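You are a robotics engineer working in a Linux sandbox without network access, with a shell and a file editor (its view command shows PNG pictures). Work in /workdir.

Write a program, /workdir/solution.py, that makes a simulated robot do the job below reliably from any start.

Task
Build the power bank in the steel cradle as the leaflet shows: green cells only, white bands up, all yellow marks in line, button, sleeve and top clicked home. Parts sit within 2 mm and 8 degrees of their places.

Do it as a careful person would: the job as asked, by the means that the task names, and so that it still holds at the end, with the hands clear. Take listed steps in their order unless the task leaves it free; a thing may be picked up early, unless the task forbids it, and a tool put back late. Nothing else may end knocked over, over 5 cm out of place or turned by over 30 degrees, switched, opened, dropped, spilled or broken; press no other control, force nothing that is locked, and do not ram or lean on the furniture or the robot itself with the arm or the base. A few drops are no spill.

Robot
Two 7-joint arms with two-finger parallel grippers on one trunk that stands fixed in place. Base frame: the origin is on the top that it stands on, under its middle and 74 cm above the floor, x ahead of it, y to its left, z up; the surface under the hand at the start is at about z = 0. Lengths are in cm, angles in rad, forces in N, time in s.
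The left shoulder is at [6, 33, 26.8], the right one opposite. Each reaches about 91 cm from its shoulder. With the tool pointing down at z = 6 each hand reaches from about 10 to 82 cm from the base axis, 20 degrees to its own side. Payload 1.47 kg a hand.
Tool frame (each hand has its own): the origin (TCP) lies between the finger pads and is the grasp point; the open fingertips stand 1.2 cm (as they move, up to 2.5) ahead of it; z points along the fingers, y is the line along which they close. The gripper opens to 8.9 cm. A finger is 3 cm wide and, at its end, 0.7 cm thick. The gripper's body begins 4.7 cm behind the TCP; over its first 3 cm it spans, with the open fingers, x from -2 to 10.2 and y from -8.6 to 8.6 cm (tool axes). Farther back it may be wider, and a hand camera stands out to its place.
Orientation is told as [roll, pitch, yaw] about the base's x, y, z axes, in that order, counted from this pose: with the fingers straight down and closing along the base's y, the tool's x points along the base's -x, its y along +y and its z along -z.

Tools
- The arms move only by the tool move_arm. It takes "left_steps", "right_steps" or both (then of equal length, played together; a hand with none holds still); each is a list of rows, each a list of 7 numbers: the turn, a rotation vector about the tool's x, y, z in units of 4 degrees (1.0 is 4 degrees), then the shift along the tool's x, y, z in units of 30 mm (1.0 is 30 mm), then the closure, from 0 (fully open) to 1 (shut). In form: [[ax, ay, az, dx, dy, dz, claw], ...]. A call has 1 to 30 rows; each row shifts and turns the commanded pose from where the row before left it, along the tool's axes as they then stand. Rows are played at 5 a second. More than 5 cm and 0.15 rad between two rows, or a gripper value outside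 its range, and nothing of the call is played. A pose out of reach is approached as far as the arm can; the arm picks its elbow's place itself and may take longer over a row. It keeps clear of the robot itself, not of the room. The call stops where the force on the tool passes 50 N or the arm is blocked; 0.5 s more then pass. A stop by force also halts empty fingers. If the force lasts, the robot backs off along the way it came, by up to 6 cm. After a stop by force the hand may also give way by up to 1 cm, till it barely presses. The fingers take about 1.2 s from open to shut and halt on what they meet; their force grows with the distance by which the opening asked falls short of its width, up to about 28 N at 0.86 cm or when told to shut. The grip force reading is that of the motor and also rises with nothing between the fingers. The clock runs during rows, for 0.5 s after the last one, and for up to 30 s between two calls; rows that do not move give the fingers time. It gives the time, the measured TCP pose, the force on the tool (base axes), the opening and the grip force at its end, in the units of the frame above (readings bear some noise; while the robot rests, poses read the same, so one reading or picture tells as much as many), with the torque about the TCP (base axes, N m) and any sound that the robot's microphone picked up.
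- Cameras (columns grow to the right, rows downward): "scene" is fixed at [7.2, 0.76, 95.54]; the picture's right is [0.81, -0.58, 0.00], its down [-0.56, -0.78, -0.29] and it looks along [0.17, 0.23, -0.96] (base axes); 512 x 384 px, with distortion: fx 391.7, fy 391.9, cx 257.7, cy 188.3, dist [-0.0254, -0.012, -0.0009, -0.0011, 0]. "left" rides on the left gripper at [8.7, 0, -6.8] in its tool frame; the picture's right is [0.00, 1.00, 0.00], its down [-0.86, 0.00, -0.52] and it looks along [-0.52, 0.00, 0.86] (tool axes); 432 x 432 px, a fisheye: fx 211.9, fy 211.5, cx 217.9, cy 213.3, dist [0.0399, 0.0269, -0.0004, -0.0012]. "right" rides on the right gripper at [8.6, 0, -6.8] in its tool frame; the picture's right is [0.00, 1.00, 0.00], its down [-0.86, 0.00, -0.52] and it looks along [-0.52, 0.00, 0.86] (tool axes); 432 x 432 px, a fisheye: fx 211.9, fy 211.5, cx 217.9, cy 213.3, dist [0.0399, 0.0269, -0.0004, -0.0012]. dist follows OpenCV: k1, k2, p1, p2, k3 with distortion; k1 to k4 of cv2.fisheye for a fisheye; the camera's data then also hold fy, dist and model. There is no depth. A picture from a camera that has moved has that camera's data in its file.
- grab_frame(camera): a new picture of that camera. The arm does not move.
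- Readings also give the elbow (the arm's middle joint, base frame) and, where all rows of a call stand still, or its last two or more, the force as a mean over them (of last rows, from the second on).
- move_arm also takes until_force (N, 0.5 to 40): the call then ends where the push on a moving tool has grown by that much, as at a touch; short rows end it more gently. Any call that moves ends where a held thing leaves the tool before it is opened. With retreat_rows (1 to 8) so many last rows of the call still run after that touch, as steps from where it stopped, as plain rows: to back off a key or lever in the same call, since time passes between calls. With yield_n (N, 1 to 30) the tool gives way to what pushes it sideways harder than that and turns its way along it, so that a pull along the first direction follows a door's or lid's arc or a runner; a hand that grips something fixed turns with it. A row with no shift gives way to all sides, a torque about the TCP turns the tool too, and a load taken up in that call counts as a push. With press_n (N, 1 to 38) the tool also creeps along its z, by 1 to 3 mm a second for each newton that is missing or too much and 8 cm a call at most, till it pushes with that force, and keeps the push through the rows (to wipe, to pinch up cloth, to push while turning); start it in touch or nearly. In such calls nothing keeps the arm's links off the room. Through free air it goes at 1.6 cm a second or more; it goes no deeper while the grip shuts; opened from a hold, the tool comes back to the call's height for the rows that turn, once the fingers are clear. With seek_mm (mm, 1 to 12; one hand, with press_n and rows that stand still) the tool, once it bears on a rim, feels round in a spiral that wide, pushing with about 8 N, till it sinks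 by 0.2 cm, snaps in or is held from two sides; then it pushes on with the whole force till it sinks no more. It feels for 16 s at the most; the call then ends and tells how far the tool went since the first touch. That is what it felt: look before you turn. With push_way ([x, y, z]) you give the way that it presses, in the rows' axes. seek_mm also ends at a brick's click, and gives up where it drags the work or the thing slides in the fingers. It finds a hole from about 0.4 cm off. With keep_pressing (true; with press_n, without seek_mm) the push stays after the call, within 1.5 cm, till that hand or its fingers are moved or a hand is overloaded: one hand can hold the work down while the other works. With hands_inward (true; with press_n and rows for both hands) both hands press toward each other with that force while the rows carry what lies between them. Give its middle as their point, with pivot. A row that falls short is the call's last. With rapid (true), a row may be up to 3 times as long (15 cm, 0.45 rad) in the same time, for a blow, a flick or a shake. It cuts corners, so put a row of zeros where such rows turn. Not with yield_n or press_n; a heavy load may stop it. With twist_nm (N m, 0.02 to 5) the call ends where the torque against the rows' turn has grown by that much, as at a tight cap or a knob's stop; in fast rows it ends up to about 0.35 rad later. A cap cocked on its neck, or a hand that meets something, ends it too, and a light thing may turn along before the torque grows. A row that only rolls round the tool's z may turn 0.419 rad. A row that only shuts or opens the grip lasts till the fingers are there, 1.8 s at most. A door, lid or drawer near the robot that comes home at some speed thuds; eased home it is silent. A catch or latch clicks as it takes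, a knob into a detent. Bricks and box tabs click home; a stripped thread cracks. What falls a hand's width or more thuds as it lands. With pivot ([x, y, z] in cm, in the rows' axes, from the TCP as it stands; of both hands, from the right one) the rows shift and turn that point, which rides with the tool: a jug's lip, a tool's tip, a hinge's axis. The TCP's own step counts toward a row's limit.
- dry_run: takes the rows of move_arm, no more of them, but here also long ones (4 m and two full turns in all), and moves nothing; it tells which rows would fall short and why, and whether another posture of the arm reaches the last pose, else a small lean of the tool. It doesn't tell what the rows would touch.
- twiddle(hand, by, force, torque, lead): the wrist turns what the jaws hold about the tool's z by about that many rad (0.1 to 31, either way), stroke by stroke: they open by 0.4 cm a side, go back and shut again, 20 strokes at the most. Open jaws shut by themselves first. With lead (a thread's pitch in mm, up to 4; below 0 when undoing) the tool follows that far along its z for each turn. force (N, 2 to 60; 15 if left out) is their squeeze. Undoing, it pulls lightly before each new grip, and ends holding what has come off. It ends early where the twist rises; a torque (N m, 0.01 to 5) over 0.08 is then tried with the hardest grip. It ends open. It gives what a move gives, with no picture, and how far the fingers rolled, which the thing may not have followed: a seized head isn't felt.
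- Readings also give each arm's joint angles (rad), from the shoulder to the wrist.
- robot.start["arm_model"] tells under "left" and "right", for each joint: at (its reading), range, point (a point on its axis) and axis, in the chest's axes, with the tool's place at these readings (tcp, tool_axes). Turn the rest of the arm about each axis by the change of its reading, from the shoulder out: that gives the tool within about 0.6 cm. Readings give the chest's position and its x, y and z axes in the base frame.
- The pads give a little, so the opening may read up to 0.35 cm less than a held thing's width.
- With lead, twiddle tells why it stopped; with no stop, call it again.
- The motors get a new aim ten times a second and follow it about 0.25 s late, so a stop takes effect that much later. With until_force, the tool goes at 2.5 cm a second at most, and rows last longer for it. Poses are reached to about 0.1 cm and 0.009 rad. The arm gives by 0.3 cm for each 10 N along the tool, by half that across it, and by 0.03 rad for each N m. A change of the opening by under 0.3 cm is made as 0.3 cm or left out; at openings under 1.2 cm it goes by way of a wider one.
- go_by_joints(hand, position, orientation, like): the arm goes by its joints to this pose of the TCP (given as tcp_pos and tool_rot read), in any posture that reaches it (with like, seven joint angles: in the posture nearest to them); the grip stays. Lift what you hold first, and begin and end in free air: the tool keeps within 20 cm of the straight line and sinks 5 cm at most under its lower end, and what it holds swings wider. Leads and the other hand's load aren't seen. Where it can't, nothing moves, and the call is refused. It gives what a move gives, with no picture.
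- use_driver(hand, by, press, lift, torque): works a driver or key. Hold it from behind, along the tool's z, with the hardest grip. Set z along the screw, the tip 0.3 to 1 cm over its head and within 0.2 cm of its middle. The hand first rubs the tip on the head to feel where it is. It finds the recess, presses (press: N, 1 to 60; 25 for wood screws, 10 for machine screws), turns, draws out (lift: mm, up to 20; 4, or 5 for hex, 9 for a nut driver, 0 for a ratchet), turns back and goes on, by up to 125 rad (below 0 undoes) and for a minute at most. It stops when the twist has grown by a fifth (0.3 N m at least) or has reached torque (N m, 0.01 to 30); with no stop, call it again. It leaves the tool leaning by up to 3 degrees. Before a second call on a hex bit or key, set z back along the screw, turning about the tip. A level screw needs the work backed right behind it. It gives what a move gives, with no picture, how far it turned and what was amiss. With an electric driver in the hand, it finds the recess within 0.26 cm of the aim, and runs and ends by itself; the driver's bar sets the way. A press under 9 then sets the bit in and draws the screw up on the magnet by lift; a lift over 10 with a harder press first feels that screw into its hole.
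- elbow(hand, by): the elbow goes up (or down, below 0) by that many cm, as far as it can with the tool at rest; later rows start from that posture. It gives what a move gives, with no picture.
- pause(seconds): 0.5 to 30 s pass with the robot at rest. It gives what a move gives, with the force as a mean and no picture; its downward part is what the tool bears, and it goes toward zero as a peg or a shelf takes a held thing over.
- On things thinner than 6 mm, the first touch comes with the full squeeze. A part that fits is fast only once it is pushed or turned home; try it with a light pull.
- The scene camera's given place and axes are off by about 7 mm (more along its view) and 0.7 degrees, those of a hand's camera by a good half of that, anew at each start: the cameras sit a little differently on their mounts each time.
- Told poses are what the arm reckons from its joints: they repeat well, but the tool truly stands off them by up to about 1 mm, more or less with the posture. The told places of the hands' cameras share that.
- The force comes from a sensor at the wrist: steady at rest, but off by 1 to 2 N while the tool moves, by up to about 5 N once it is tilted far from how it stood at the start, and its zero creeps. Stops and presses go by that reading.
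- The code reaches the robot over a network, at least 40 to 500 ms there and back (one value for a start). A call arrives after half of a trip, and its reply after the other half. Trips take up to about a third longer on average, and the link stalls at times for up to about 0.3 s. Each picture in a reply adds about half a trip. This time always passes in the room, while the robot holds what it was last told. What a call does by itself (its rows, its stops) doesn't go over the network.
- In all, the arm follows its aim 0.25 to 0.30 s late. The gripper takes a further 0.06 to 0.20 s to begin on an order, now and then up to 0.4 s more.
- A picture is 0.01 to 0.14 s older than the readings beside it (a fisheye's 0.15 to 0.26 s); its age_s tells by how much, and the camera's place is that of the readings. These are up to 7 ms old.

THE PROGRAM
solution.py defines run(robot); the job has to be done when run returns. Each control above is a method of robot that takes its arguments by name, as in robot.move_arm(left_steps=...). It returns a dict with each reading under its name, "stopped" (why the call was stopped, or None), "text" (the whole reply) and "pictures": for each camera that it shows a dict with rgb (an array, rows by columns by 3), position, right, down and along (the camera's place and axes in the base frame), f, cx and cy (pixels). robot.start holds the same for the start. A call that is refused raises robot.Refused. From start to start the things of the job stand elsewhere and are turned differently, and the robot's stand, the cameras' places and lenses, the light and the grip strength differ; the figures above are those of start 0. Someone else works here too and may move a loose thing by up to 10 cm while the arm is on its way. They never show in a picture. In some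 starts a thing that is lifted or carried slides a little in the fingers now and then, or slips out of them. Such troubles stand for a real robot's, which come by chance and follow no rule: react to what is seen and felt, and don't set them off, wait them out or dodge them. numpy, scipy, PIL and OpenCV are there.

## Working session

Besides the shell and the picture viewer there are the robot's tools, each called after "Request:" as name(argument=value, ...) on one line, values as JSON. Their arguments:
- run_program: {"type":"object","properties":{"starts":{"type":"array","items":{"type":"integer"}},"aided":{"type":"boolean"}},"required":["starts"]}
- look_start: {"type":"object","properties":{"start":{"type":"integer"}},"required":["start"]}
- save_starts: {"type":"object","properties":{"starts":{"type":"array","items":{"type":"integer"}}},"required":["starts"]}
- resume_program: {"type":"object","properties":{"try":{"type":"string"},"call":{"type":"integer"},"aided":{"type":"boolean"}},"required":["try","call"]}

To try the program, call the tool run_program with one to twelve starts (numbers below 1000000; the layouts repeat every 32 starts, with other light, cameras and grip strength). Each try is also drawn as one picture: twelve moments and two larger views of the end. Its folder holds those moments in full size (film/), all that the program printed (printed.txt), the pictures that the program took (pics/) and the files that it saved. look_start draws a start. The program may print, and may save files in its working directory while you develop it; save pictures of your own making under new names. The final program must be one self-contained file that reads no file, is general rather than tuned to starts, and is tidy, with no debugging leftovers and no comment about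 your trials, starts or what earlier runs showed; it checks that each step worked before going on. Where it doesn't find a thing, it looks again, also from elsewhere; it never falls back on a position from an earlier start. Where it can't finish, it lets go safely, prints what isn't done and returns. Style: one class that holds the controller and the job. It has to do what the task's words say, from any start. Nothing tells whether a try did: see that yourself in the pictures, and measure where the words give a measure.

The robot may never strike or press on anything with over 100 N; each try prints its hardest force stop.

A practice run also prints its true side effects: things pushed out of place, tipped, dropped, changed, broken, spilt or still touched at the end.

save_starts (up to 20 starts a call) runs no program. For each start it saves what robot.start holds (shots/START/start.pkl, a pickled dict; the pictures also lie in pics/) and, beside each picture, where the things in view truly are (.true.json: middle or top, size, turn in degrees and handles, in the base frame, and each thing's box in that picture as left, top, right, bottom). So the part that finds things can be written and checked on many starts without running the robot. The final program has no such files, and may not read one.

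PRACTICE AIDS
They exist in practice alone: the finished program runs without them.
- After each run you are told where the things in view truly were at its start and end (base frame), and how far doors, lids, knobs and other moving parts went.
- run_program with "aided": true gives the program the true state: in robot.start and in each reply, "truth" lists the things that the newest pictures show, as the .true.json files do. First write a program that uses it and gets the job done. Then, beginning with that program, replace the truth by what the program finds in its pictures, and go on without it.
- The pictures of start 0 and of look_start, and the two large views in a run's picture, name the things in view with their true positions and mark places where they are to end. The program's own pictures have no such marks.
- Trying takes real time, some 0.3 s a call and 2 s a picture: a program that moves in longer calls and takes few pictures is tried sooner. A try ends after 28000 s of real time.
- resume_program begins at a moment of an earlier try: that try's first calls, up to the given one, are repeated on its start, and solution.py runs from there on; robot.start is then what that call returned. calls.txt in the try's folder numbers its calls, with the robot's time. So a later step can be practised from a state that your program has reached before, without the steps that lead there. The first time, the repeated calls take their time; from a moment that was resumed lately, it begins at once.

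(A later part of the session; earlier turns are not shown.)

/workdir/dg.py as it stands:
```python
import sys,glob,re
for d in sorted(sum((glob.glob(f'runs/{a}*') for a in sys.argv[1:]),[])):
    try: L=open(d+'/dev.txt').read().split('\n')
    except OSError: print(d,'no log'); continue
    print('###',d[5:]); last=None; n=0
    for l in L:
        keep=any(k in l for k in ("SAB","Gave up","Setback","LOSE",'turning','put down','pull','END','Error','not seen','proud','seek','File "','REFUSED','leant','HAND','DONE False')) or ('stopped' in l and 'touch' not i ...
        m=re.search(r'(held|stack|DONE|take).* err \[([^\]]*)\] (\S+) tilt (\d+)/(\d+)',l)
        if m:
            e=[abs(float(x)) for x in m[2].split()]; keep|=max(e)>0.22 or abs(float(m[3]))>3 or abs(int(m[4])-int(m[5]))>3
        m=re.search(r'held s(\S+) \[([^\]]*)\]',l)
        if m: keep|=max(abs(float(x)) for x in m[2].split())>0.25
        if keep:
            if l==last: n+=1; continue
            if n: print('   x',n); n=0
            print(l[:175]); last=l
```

```bash
cd /workdir && python3 dg.py 024_start1 024_start9 024_start20 2>&1 | cut -c1-220 | head -150
```

```text
### 024_start1
[3 t10 p0] HAND left
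[10 t29 p2] LOSE cell [6.23 9.01 3.25] 1 cell err [ 0.05  0.66 -0.05] 0.0 tilt 0/0
[23 t59 p6]   turning left cap err [-0.02  0.19 -0.  ] -0.5 tilt 0/0 lean 60 -> -50 w 4.45 worth 1.3 room -0.0 q5 1.6 cpu 3.6
[39 t90 p10]   held s0.85 [0.04 0.09 0.01] [-0.01 -0.21 -0.14] cap err [0.1  0.24 0.03] -0.2 tilt 0/0
[47 t110 p10] LOSE cap [-10.2  -25.86   3.05] 0 cap err [ -3.7  -37.38   2.13] -1.2 tilt 110/0
[49 t111 p11]   put down [-10.19 -29.04  13.53] [(array([-10.09, -29.2 ,   0.8 ]), 169)]
[49 t111 p11] SAB done cap 1.92
[103 t236 p25] LOSE cap [-10.33 -28.93   0.45] 1 cap err [-0.09  0.18 -0.35] -179.9 tilt 0/169
[114 t262 p28] LOSE cap [-10.04 -29.     0.45] 1 cap err [ 0.15  0.12 -0.35] 93.3 tilt 0/169
[157 t357 p39]   turning left cap err [-0.05  0.21 -0.35] 90.8 tilt 180/169 lean 60 -> -50 w 4.45 worth 2.8 room 0.7 q5 0.3 cpu 8.3
[157 t357 p39]   turning NONE right cap err [-0.05  0.21 -0.35] 90.8 tilt 180/169 [-10.23 -28.9    0.45] cpu 1.8
[157 t357 p39] == take left cap err [-0.05  0.21 -0.35] 90.8 tilt 180/169 [-10.23 -28.9    0.45] cost 3.4 room 0.7 tries 0
[173 t392 p43]   held s0.43 [-0.01 -0.02 -0.  ] [ 0.01 -0.01  0.01] cap err [-0.15  0.1  -0.35] 92.3 tilt 180/169
[184 t418 p43] LOSE cap [-10.31 -25.84   3.01] 0 cap err [-0.14  3.27  2.21] 30.0 tilt 70/169
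[186 t419 p44]   put down [ -9.04 -28.49  13.44] [(array([ -9.45, -28.03,   0.8 ]), 0)]
[190 t427 p45] SAB RECOVERED cap err [-0.08  0.23  0.  ] -0.1 tilt 0/0
[190 t427 p45]   turning left button err [-0.01  0.2  -0.05] 0.0 tilt 0/0 lean 0 -> 63 w 1.2 worth 4.4 room 4.0 q5 -0.1 cpu 4.6
[213 t477 p49] LOSE button [  7.68 -26.49   0.77] 0 button err [ 12.07 -12.25   0.17] 0.0 tilt 63/0
[215 t478 p50]   put down [  6.58 -27.57  11.2 ] [(array([  7.42, -26.78,   0.6 ]), 90)]
[215 t478 p50] SAB done button 1.1
[219 t486 p51] SAB RECOVERED button err [-0.11  0.17 -0.05] 0.0 tilt 0/90
[219 t486 p51]   turning NONE left top err [ 0.06  0.2  -0.05] 0.2 tilt 0/0 [-18.47   2.35   0.55] cpu 1.1
[219 t486 p51] SAB none top
[219 t486 p51] SAB RECOVERED top err [ 0.06  0.2  -0.05] 0.2 tilt 0/0
[222 t502 p51] HAND right
[222 t502 p51] END 1 cpu 210 MB 856 mount [-0.22  0.3   0.96]
### 024_start20
[3 t12 p0] HAND left
[18 t50 p4]   turning left button err [ 0.07 -0.03 -0.05] 0.0 tilt 0/0 lean 70 -> 70 w 1.2 worth -10.6 room -0.7 q5 0.2 cpu 24.9
[18 t50 p4]   turning NONE right button err [ 0.07 -0.03 -0.05] 0.0 tilt 0/0 [  1.29 -22.86   0.55] cpu 13.8
[18 t50 p4] == pull left button err [ 0.07 -0.03 -0.05] 0.0 tilt 0/0 [  1.29 -22.86   0.55] cost 5.4 room -0.4 [-3.54  3.54  0.  ]
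[27 t101 p5] LOSE button [  1.24 -22.9    0.55] 3 button err [ 0.02 -0.08 -0.05] 0.0 tilt 0/0
[30 t104 p6]   pulled [(array([ -1.59, -25.71,   0.6 ]), 0)]
[34 t118 p7]   turning left button err [-0.02  0.01 -0.05] 0.0 tilt 0/0 lean -10 -> -10 w 1.2 worth -0.2 room 1.3 q5 2.5 cpu 22.5
[34 t118 p7]   turning NONE right button err [-0.02  0.01 -0.05] 0.0 tilt 0/0 [ -1.61 -25.7    0.55] cpu 13.9
[58 t198 p11] REFUSED go_by_joints it found no way there; nothing moved [-0.34 -0.29 -0.26  2.91  1.33 -0.2  -1.98] [-0.4  -0.23 -0.26  2.77  0.55  0.17 -2.18]
[67 t216 p11] LOSE button [-18.06   6.81   0.51] 0 button err [-16.4   32.38  -0.09] 0.0 tilt 0/0
[69 t217 p12]   put down [-17.65   6.64  11.6 ] [(array([-17.97,   6.87,   0.6 ]), 0)]
[73 t226 p13] SAB RECOVERED button err [ 0.03 -0.06 -0.05] 0.0 tilt 0/0
[75 t236 p13] HAND right
[75 t236 p13] END 1 cpu 236 MB 855 mount [0.28 0.03 0.07]
### 024_start9
[7 t21 p1] HAND left
[17 t48 p4]   turning NONE left board err [-0.03  0.13 -0.05] 0.0 tilt 0/0 [2.55 9.49 0.75] cpu 0.1
[17 t48 p4] SAB none board
[17 t48 p4] SAB RECOVERED board err [-0.03  0.13 -0.05] 0.0 tilt 0/0
[17 t48 p4]   turning left button err [-0.01  0.01 -0.05] 0.0 tilt 0/0 lean 0 -> 63 w 1.2 worth 4.1 room 1.3 q5 0.2 cpu 19.7
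[44 t118 p8] LOSE button [  8.37 -21.82   0.8 ] 0 button err [-10.82  -1.63   0.2 ] 0.0 tilt 63/0
[46 t119 p9]   put down [  7.97 -23.36  11.26] [(array([  8.03, -21.66,   0.6 ]), 90)]
[46 t119 p9] SAB done button 1.1
[50 t127 p10]   turning left button err [-0.06  0.11 -0.05] 0.0 tilt 0/90 lean 0 -> 63 w 1.2 worth 4.5 room 4.0 q5 0.2 cpu 5.0
[50 t127 p10] == take left button err [-0.06  0.11 -0.05] 0.0 tilt 0/90 [  7.97 -21.55   0.55] cost 0.6 room 4.0 tries 0
[57 t146 p12] SAB setback the button is not where it was
[58 t149 p12]   turning left button err [-0.17  0.1  -0.05] 0.0 tilt 0/90 lean 0 -> 63 w 1.2 worth 4.5 room 4.0 q5 0.2 cpu 5.3
[58 t149 p12] == take left button err [-0.17  0.1  -0.05] 0.0 tilt 0/90 [  7.87 -21.55   0.55] cost 0.5 room 4.0 tries 0
[65 t166 p14] SAB setback the button is not where it was
[66 t169 p14]   turning left button err [-0.08  0.01 -0.05] 0.0 tilt 0/90 lean -0 -> 63 w 1.2 worth 4.5 room 4.0 q5 0.2 cpu 10.5
[66 t169 p14] == take left button err [-0.08  0.01 -0.05] 0.0 tilt 0/90 [  7.91 -21.64   0.55] cost 0.5 room 4.0 tries 0
[73 t190 p16] SAB setback the button is not where it was
[74 t193 p16]   turning left button err [ 0.03  0.01 -0.05] 0.0 tilt 0/90 lean -0 -> 63 w 1.2 worth 4.4 room 4.0 q5 0.1 cpu 9.7
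[74 t193 p16] == take left button err [ 0.03  0.01 -0.05] 0.0 tilt 0/90 [  8.02 -21.63   0.55] cost 1.0 room 4.0 tries 0
[82 t217 p18] SAB setback the button is not where it was
[83 t221 p18] SAB RECOVERED button err [-0.08  0.05 -0.05] 0.0 tilt 0/90
[83 t221 p18]   turning left top err [-0.03  0.06 -0.05] -0.1 tilt 0/0 lean 65 -> -45 w 5.0 worth 5.5 room 1.8 q5 1.9 cpu 11.9
[110 t293 p22] LOSE top [-12.67 -18.59   2.52] 0 top err [ 4.72 -0.04  1.92] -29.5 tilt 110/0
[112 t294 p23]   put down [-12.37 -21.21  12.45] [(array([-12.34, -20.9 ,   0.6 ]), 180)]
[112 t294 p23] SAB done top 1.92
[116 t304 p24] LOSE sleeve [  5.05 -10.64   2.7 ] 8 sleeve err [-5.15 -1.16 -0.  ] -1.2 tilt 0/0
[139 t362 p31] LOSE top [-12.37 -21.01   0.55] 1 top err [-0.07 -0.03 -0.05] -90.0 tilt 0/180
[162 t418 p38]   turning left top err [-0.07  0.11 -0.05] -179.9 tilt 180/180 lean -0 -> -0 w 5.0 worth 1.1 room 4.0 q5 -0.1 cpu 5.8
[162 t418 p38]   turning NONE right top err [-0.07  0.11 -0.05] -179.9 tilt 180/180 [-12.41 -20.83   0.55] cpu 2.7
[162 t418 p38] == take left top err [-0.07  0.11 -0.05] -179.9 tilt 180/180 [-12.41 -20.83   0.55] cost 0.7 room 4.0 tries 0
Setback: the top is not where it was.
[166 t433 p39]   turning left top err [-0.08  0.08 -0.05] -179.9 tilt 180/180 lean -0 -> -0 w 5.0 worth 1.1 room 4.0 q5 -0.1 cpu 5.1
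[166 t433 p39]   turning NONE right top err [-0.08  0.08 -0.05] -179.9 tilt 180/180 [-12.42 -20.85   0.55] cpu 3.3
[166 t433 p39] == take left top err [-0.08  0.08 -0.05] -179.9 tilt 180/180 [-12.42 -20.85   0.55] cost 0.6 room 4.0 tries 0
Setback: the top is not where it was.
[177 t470 p42]   turning left top err [ 0.01  0.05 -0.06] -179.7 tilt 180/180 lean -0 -> -0 w 5.0 worth 0.9 room 4.0 q5 -0.1 cpu 5.0
[177 t470 p42]   turning NONE right top err [ 0.01  0.05 -0.06] -179.7 tilt 180/180 [-12.33 -20.88   0.54] cpu 1.7
[177 t470 p42] == take left top err [ 0.01  0.05 -0.06] -179.7 tilt 180/180 [-12.33 -20.88   0.54] cost 1.1 room 4.0 tries 0
Setback: the top is not where it was.
[182 t484 p43]   turning left top err [-0.14  0.02 -0.06] -179.6 tilt 180/180 lean 0 -> 0 w 5.0 worth 1.1 room 4.0 q5 -0.0 cpu 8.0
[182 t484 p43]   turning NONE right top err [-0.14  0.02 -0.06] -179.6 tilt 180/180 [-12.48 -20.9    0.54] cpu 3.4
[182 t484 p43] == take left top err [-0.14  0.02 -0.06] -179.6 tilt 180/180 [-12.48 -20.9    0.54] cost 0.7 room 4.0 tries 0
[196 t521 p47]   held s0.53 [-0.02 -0.01  0.03] [-0.03  0.36  0.31] top err [-0.1   0.01 -0.1 ] -179.6 tilt 180/180
[204 t548 p47] LOSE top [-15.7  -24.62   0.53] 0 top err [-3.49 -3.69 -0.07] -179.5 tilt 180/180
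[206 t549 p48]   put down [-15.68 -24.68  10.9 ] [(array([-15.67, -24.68,   0.6 ]), 180)]
Setback: no top is to be seen.
[315 t834 p77] LOSE top [-15.47 -24.64   0.55] 1 top err [ 0.19  0.04 -0.05] -90.4 tilt 0/180
[369 t962 p92] LOSE top [-15.61 -24.57   0.55] 4 top err [ 0.06  0.07 -0.05] -0.7 tilt 180/180
[384 t999 p97] LOSE top [-15.72 -24.84   0.55] 1 top err [-0.04 -0.23 -0.05] -90.9 tilt 0/180
[409 t1063 p103] HAND right
Setback: no top is to be seen.
   x 1
[432 t1230 p108] HAND left
Setback: no top is to be seen.
[432 t1230 p108] SAB FAILED the top could not be put in
[433 t1231 p108] HAND right
[434 t1233 p108] HAND left
[435 t1234 p108] HAND right
[435 t1234 p108] END 1 cpu 665 MB 859 mount [ 0.21 -0.19  0.99]
```

```bash
cd /workdir && wc -l src/*.py && cat t_flip.py | head -80 && ls
```

```text
   29 src/init.py
   85 src/m0.py
   28 src/m0b.py
  111 src/m0c.py
  369 src/m1.py
  165 src/m2.py
  273 src/m3.py
  528 src/m4.py
  193 src/m5.py
 1781 total
class Flip(Dev):
    force_turn=0
    def righting_turns(self,thing,closing):
        if not self.force_turn: return super().righting_turns(thing,closing)
        return {self.force_turn,-self.force_turn} if abs(closing@thing.pose[:3,2])<0.5 else set()
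    def level_closings(self,thing):
        if self.force_turn and thing.kind is BOARD:
            aim=apply(thing.pose,(0,0,0.4)); return [(s*w,3.8,aim,0) for w in thing.pose[:3,:2].T for s in (1,-1)]
        return super().level_closings(thing)
    def sabotage(self,step,turns):
        for turn in turns:
            for attempt in range(4):
                try:
                    self.check_hold(); self.rise()
                    if not self.held:
                        thing=self.find(step.kind); self.force_turn=turn
                        try: g=self.turning_grip(thing)
                        finally: self.force_turn=0
                        if not g or not g.turn: self.say('SAB none',step.kind.name); break
                        for _ in range(4-self.views_taken[self.hand]):
                            self.look_for(np.array([self.middle(t)+t.kind.height*UP for t in self.loose]),np.ones(len(self.loose)))
                        self.failed_grips.append(g.goal); self.take(thing,g)
                    self.prospect=lambda *a:1
                    try: self.put_down(step)
                    finally: del self.prospect
                    self.tumbled.add(step.kind.name); self.say('SAB done',step.kind.name,turn); break
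                except Setback as e: self.say('SAB setback',e)
    def take(self,thing,grip):
        if grip.tries and not self.force_turn:
            self.say('SAB RECOVERED',self.err(thing)); raise StopIteration
        super().take(thing,grip)
    def carry_out(self,step):
        if abs(self.stack[0].pose[0,3]-27.6)<2: T=dict(button=[])
        elif any(t['name']=='steel cradle' for t in self.robot.start['truth']): T=dict(cap=[1.92],button=[1.1],top=[1.92])
        else: T=dict(board=[1.92],button=[1.1,1.1],top=[1.92])
        if step.kind.name in T:
            self.sabotage(step,T[step.kind.name])
            try: super().carry_out(step)
            except StopIteration: pass
            except Setback as e: self.say('SAB FAILED',e); self.withdraw(step); self.change_hands()
    def seat_of(self,step): return self.stack[0].pose@step.seat
    def stack_top(self): return 10
Dev=Flip
G.pkl
all
body.py
c1.txt
c2.txt
cam.py
cover.py
dev.py
dg.py
ed.py
ev.py
gaps.py
geo.py
kin.py
lay.py
lib.py
mk.py
mk_test.py
mkflip.py
mont.py
moves.pkl
ov.py
pics
rp.py
runs
shots
solution.py
src
src_v15
src_v19
src_v22
start0
t_flip.py
t_reach.py
t_self.py
tcol.py
td.py
td2.py
tgeo.py
tmp_a.py
tmp_b.py
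tmp_c.py
tmp_e.py
tmp_f.py
tmp_g.py
tmp_h.py
tmp_i.py
tmp_j.py
tmp_k.py
tmp_l.py
tv.py
v
x1.py
x2.py
x3.py
x4.py
x5.py
x6.py
x7.py
x8.py
```

```bash
cd /workdir && cat src/m0.py src/m0b.py src/m0c.py src/init.py
```

```text
import itertools
from contextlib import suppress
from types import SimpleNamespace as Record

import cv2
import numpy as np
from scipy.spatial.transform import Rotation

UP = np.array([0.0, 0.0, 1.0])
TOOL_DOWN = np.diag([-1.0, 1.0, -1.0])
FULL_OPENING = 8.88
OTHER = {"left": "right", "right": "left"}

# Capsules of the left arm standing upright (link, from, to, radius); the right arm mirrors it.
ARM_CAPSULES = [
    (0, (0, 0, 3), (0, 0, 26.8), 5.0), (1, (0, 0, 26.8), (0, -6, 26.8), 4.8),
    (2, (0, -8, 26.8), (0, -8, 36.5), 4.7), (2, (0, -8, 36.5), (0, 0, 36.5), 4.7),
    (2, (0, 0, 36.5), (0, 0, 44), 4.7), (3, (0, 0, 45), (5.25, -3, 56.1), 4.5),
    (3, (5.25, -3, 56.1), (5.25, 5, 56.1), 4.4), (4, (5.25, 7.5, 56.1), (-2.5, 7.5, 64), 4.3),
    (4, (-2.5, 7.5, 64), (-2.5, 0, 64), 4.3), (4, (-2.5, 0, 64), (-2.5, 0, 71), 4.2),
    (5, (-2.5, 0, 72), (-2.5, 0, 76), 4.0), (5, (-2.5, 0, 76), (-2.5, 6, 85), 3.2),
    (5, (-2.5, 6, 85), (-2.5, 6, 90.4), 3.6), (6, (-2.5, 4.5, 90.4), (-2.5, -2, 90.4), 4.2),
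    (6, (-2.5, -2, 90.4), (-10.1, 0, 88.5), 4.2), (6, (-10.1, 0, 88.5), (-10.1, 0, 101), 4.0)]
MAST_CAPSULES = [((0, 0, 2), (0, 0, 4), 5.0), ((-8, 0, 10), (7, 0, 10), 2.6),
                 ((2, 0, 10), (-15.5, 0, 68), 2.5), ((-17, 0, 72), (-17, 0, 83), 7.0)]
# The zone round an arm's foot, with its flange and plugs, that the robot keeps its hands out of.
FOOT_CAPSULES = [((1.7, 0, 5.5), (-2.7, 0, 5.5), 6.1), ((0.9, 0, 10), (-2.2, 0, 10), 6.0),
                 ((0.9, 0, 15), (-0.9, 0, 15), 5.9)]


def pose(position=(0, 0, 0), turn=(0, 0, 0)):
    """4 x 4 transform from a position and a rotation vector or matrix."""
    T = np.eye(4)
    T[:3, :3] = turn if np.ndim(turn) == 2 else Rotation.from_rotvec(turn).as_matrix()
    T[:3, 3] = position
    return T


def flat_pose(x, y, yaw=0.0, z=0.0):
    return pose((x, y, z), (0, 0, yaw))


def inverse(T):
    return pose(-T[:3, :3].T @ T[:3, 3], T[:3, :3].T)


def apply(T, points):
    return np.asarray(points, float) @ T[:3, :3].T + T[:3, 3]


def turn_between(A, B):
    """Rotation vector that takes pose A's axes to B's, in A's axes."""
    return Rotation.from_matrix(A[:3, :3].T @ B[:3, :3]).as_rotvec()


def yaw_of(T):
    return np.arctan2(T[1, 0], T[0, 0])


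def wrap(angle):
    return (angle + np.pi) % (2 * np.pi) - np.pi


def spin(axis, angles):
    """Rotation matrices about one axis for an array of angles."""
    K = np.cross(np.eye(3), axis)
    a = np.asarray(angles)[..., None, None]
    return np.eye(3) + np.sin(a) * K + (1 - np.cos(a)) * (K @ K)


def beads(start, end, radius):
    """A capsule as a row of spheres [x, y, z, radius]."""
    count = int(np.linalg.norm(np.subtract(end, start)) / (0.8 * radius)) + 2
    return np.column_stack([np.linspace(start, end, count), np.full(count, radius)])


def tip_ahead(opening):
    """How far the fingertips stand ahead of the TCP; the fingers swing on 5.5 cm links."""
    return np.sqrt(5.5 ** 2 - (opening / 2 - 0.9) ** 2) - 2.94


class Setback(Exception):
    """A step did not work out; the message says what was seen or felt."""




def prism(x, y, low, high, half_x, half_y=None, corner=0.0):
    """An upright solid whose outline is a rounded rectangle, with points along that outline."""
    half = np.array([half_x, half_y or half_x])
    angles = np.concatenate([np.linspace(0, np.pi / 2, 10) + k * np.pi / 2 for k in range(4)])
    quarter = np.repeat([(1, 1), (-1, 1), (-1, -1), (1, -1)], 10, axis=0)
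    ring = (x, y) + quarter * (half - corner) + corner * np.c_[np.cos(angles), np.sin(angles)]
    closed = np.vstack([ring, ring[:1]])
    run = np.r_[0, np.cumsum(np.linalg.norm(np.diff(closed, axis=0), axis=1))]
    count = int(np.clip(run[-1] / 0.25, 12, 90))
    spots = (np.arange(count) + 0.5) * run[-1] / count
    outline, ahead = (np.column_stack([np.interp(s, run, axis) for axis in closed.T])
                      for s in (spots, spots + 0.01))
    sides = np.c_[np.cos(np.arange(16) * np.pi / 8), np.sin(np.arange(16) * np.pi / 8)]
    return Record(middle=np.array([x, y, (low + high) / 2]), half=np.r_[half, (high - low) / 2],
                  low=low, high=high, ring=ring, outline=outline, along=(ahead - outline) / 0.01,
                  normals=np.vstack([np.c_[sides, np.zeros(16)], UP, -UP]),
                  limits=np.r_[(sides @ ring.T).max(1), high, -low])


def disc(x, y, low, high, radius):
    return prism(x, y, low, high, radius, corner=radius)


def flat(x, y, z, half_x, half_y=None, corner=0.0):
    """An outline drawn on a level face."""
    return prism(x, y, z, z, half_x, half_y, corner)


def block(x, y, low, high, half_x, half_y):
    return prism(x, y, low, high, half_x, half_y)


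def sign(spots, beside, normals, size, colour, contrast):
    """Patches that stand out from what lies beside them and so tell which way round a thing is."""
    return Record(spots=np.array(spots, float), beside=np.array(beside, float), size=size,
                  normals=np.array(normals, float), mix=np.array(colour) / contrast)


def yellow_mark(y, z, size, contrast, normal=UP):
    return sign([(-0.2, y, z), (0.2, y, z)], [(-1.2, y, z), (1.2, y, z)], [normal] * 2, size,
                (0, 1, -1), contrast)


def white_band(radius, z, plain_z):
    ring = Rotation.from_rotvec(np.outer(np.arange(12) * np.pi / 6, UP)).apply((1, 0, 0))
    return sign(radius * ring + z * UP, radius * ring + plain_z * UP, ring, 0.45, (0, 1, 1), 0.2)


def hollows(spots, beside, normal, size):
    return sign(spots, beside, [normal] * len(spots), size, (-1, 0, 0), 0.25)


def kind(name, solids, lines=(), marks=(), signs=(), colour=None, fill=0.9, height=None,
         sides=1, same_sides=False, lies_down=False, count=1, clear=0.8, tube=False, cover=(), **handling):
    """What a thing looks like. sides: how often its outline repeats in a full turn (0: round)."""
    body = solids[0]
    height = height or max(solid.high for solid in solids)
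    middle = pose((0, 0, height / 2))
    quarters = [flat_pose(0, 0, k * np.pi / 2) for k in range(1 if same_sides else 4)]
    over = middle @ pose(turn=(np.pi, 0, 0)) @ inverse(middle)
    rests = [(np.eye(4), 2 * np.pi / sides if sides else 0)]
    if lies_down:
        rests.append((pose(turn=(np.pi / 2, 0, 0)), np.pi))
    inner = body.middle + body.half * list(itertools.product((-0.6, -0.2, 0.2, 0.6), repeat=3))
    if tube:
        inner[:, :2] *= 0.93 * body.half[0] / np.abs(inner[:, :2]).max(1, keepdims=True)
    return Record(
        cover=Record(solids=cover), clear=clear, inner=inner, name=name, solids=list(solids), lines=list(lines), marks=list(marks), signs=signs,
        colour=np.array(colour or [(0, 0)] * 3), fill=fill, height=height, round=not sides,
        count=count, rests=rests, middle=middle[:3, 3], quarters=quarters,
        twins=quarters + [over @ quarter for quarter in quarters] * bool(signs and handling),
        hull=np.vstack([np.insert(s.ring, 2, z, axis=1) for s in solids for z in (s.low, s.high)]),
        **handling)


# Colours are ranges of brightness, redness and blueness, as logarithms relative to the table.
ANY, GREY_RED, GREY_BLUE = (-9, 9), (-0.16, 0.08), (0.06, 0.45)
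CRADLE = kind("cradle", [prism(0, 0, 0, 1.6, 4.76, corner=0.75), prism(0, 0, 1.6, 2.45, 3.16)],
              [flat(0, 0, 2.45, 2.7)], [flat(0, -4, 1.6, 0.7, 0.3)], [yellow_mark(-4, 1.6, 0.6, 0.25)],
              colour=[(-1.3, 0.5), GREY_RED, GREY_BLUE], sides=4, clear=0.65)
SHELL = kind("shell", [prism(0, 0, 0, 2.55, 2.47, corner=0.38), prism(0, 0, 2.55, 3.55, 2.27)],
             lines=[flat(0, 0, 3.55, 2.08)], marks=[prism(0, -2.5, 1.1, 2.35, 0.5, 0.02)],
             signs=[yellow_mark(-2.5, 1.6, 1.0, 0.2, (0, -1, 0))],
             colour=[(-9, -1.2), (-0.27, 9), (-0.05, 9)], clear=0.62, height=3.6, sides=4, lies_down=True,
             width=5.0, hold=(0, 0, 1.6))
CELL = kind("cell", [disc(0, 0, 0, 6.4, 0.88)], [flat(0, 0, 6.4, 0.52, corner=0.52)],
            [disc(0, 0, 5.43, 5.89, 0.89)], [white_band(0.89, 5.66, 4.6)],
            colour=[ANY, (-9, -0.2), (-9, -0.1)], height=6.5, sides=0, same_sides=True,
            lies_down=True, count=4, width=1.8, hold=(0, 0, 5.2))
CAP = kind("cap", [prism(0, 0, 0, 0.9, 2.23, corner=0.2)],
           [flat(0.7, 0, 0.9, 0.3, 1.3), flat(-0.7, 0, 0.9, 0.3, 1.3)], [flat(0, -2.08, 0.9, 0.5, 0.15)],
           [yellow_mark(-2.05, 0.9, 0.35, 0.08)], colour=[(-0.45, 9), GREY_RED, (0.05, 0.45)],
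           fill=0.8, sides=2, width=4.45, hold=(0, 0, 0.15))
SOCKETS = prism(-0.4, 0.85, 0.2, 1.5, 1.28, 0.76, 0.2)
BOARD = kind("board", [prism(0, 0, 0, 0.14, 1.9, corner=0.3), SOCKETS],
             [flat(1.4, 1.4, 0.14, 0.2, corner=0.2), flat(-1.4, -1.4, 0.14, 0.2, corner=0.2)],
             [flat(0, -1.74, 0.14, 0.5, 0.18)], [yellow_mark(-1.72, 0.14, 0.36, 0.2)],
             colour=[ANY, (-9, -0.09), (0.27, 9)], fill=0.55, cover=[SOCKETS], width=2.6, hold=(-0.4, 0.85, 0.6))
BUTTON = kind("button", [disc(0, 0, 0, 1.02, 0.59)],
              signs=[hollows([(0, 0, 0)] * 2, [(0.44, 0, 0), (0, 0.44, 0)], -UP, 0.5)],
              colour=[ANY, (0.25, 9), (-9, -0.1)], height=1.1, sides=0, same_sides=True,
              lies_down=True, width=1.2, hold=(0, 0, 0.2))
SLEEVE = kind("sleeve", [prism(0, 0, 0, 5.32, 2.5, corner=0.44)], [flat(0, 0, 5.32, 2.33, corner=0.28)],
              colour=[ANY, (-9, -0.35), (-0.1, 0.35)], fill=0.7, tube=True, clear=0.75, height=5.4, sides=4, same_sides=True,
              lies_down=True, width=5.0, hold=(0, 0, 3.4))
TOP = kind("top", [prism(0, 0, 0.45, 1.08, 2.5, corner=0.44), prism(0, 0, 0, 0.45, 2.29, corner=0.2)],
           [flat(-0.4, 0.86, 1.08, 1.45, 0.89), flat(0, -0.78, 1.08, 0.75, corner=0.75)],
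           [flat(0, -2.1, 1.08, 0.62, 0.2)], [yellow_mark(-2.1, 1.08, 0.4, 0.2)],
           colour=[(-1.7, -0.4), GREY_RED, GREY_BLUE], fill=0.5, height=1.1,
           width=5.0, hold=(0, 0, 0.3))
PARTS = [SHELL, CELL, CAP, BOARD, BUTTON, SLEEVE, TOP]

# The fixed bench, in the cradle's frame: two walls, the cell stand with its rusty cell, instruments.
BENCH = kind("bench", [block(-33.3, 0, 0, 150, 5, 150), block(0, 42, 0, 150, 150, 5),
                       block(18, -3.5, 0, 2.2, 2, 10.8), block(18, 0.8, 0, 7.1, 0.9, 0.9),
                       block(54, 13.5, 0, 9.4, 19.5, 5.5), block(54, 29.4, 0, 28, 21, 7.8)])
LEAFLET = kind("leaflet", [block(0, 0.15, 0, 29.5, 21, 0.15), block(0, 0, 9, 30, 21, 1.2)])
LEAFLET_LEAN = 0.44


def step(part, on, seat, rim, let_go=None, turns=(0,), click=False, fingertips=None):
    """A step of the leaflet. Heights are those of the part's foot: where it would meet a rim and
    where it is let go. fingertips: their opening, if the part is pushed home after letting go."""
    return Record(kind=part, on=on, seat=pose(seat), rim=rim, let_go=let_go or seat[2],
                  turns=np.radians(turns), click=click, fingertips=fingertips)


STEPS = [
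    step(SHELL, CRADLE, (0, 0, 1.6), 2.45),
    *(step(CELL, SHELL, (x, y, 1.9), 5.2, 3.6, range(0, 360, 45))
      for x, y in itertools.product((1.05, -1.05), repeat=2)),
    step(CAP, SHELL, (0, 0, 7.7), 8.4),
    step(BOARD, CAP, (0, 0, 8.65), 9.3),
    step(BUTTON, BOARD, (0, -0.78, 9.2), 9.7, 9.35, (90,), click=True),
    step(SLEEVE, CAP, (0, 0, 4.2), 8.7, 4.35, (0, 90, 180, 270), click=True, fingertips=4.2),
    step(TOP, SLEEVE, (0, 0, 9.1), 9.9, 9.55, click=True, fingertips=3.7)]
CLEAR_HEIGHT = 8.5

SELF_GAP = 3.3  # cm that the links keep from each other
ELBOW_GAP, WRIST_GAP = 4.0, 2.0  # cm that these keep from the room
FINGER_LEEWAY = 1.3  # cm by which the fingers may come nearer
LEAST_ROOM = -0.7  # cm of the safety margins that may be used up where there is no other way
FOREARM_ROLL = 2.62  # rad; beyond it the robot swings the elbow out by itself
LEANS = np.radians([*range(-40, 71, 10), -35, 65])
MOUNT_SPREAD = np.array([0.3, 0.3, 0.4, 0.006, 0.006, 0.006])
JOINT_WEIGHTS = np.array([1, 1, 1, 1, 0.7, 0.7, 0.35])


class PowerBankBuilder:
    """Drives the arms, keeps a model of the bench from the hand cameras and builds the power bank."""

    def __init__(self, robot):
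        self.robot, self.state = robot, dict(robot.start)
        self.random = np.random.default_rng(0)
        self.hand, self.claw = "left", {"left": 0.0, "right": 0.0}
        self.arms = {hand: self.read_arm(hand) for hand in self.claw}
        self.mounts = {hand: np.eye(4) for hand in self.claw}
        self.views_taken, self.table_colour = {hand: 0 for hand in self.claw}, {}
        self.fixtures, self.stack, self.loose, self.landmarks, self.held = [], [], [], [], None
        self.tumbled, self.failed_grips, self.clicks, self.sweeps = set(), [], 0, 0
        self.last_view, self.lens, self.viewpoints = {}, {}, []
        self.patches, self.unseen = np.zeros((0, 3)), np.zeros(0)
        self.leaflet_lines = np.array(list(itertools.product(np.arange(13, 18.1, 0.25), np.radians(np.arange(-4, 5)))))
        self.leaflet_shifts = np.arange(-7, 7.1, 0.5)
        self.leaflet_scores = np.zeros((len(self.leaflet_lines), len(self.leaflet_shifts)))
```

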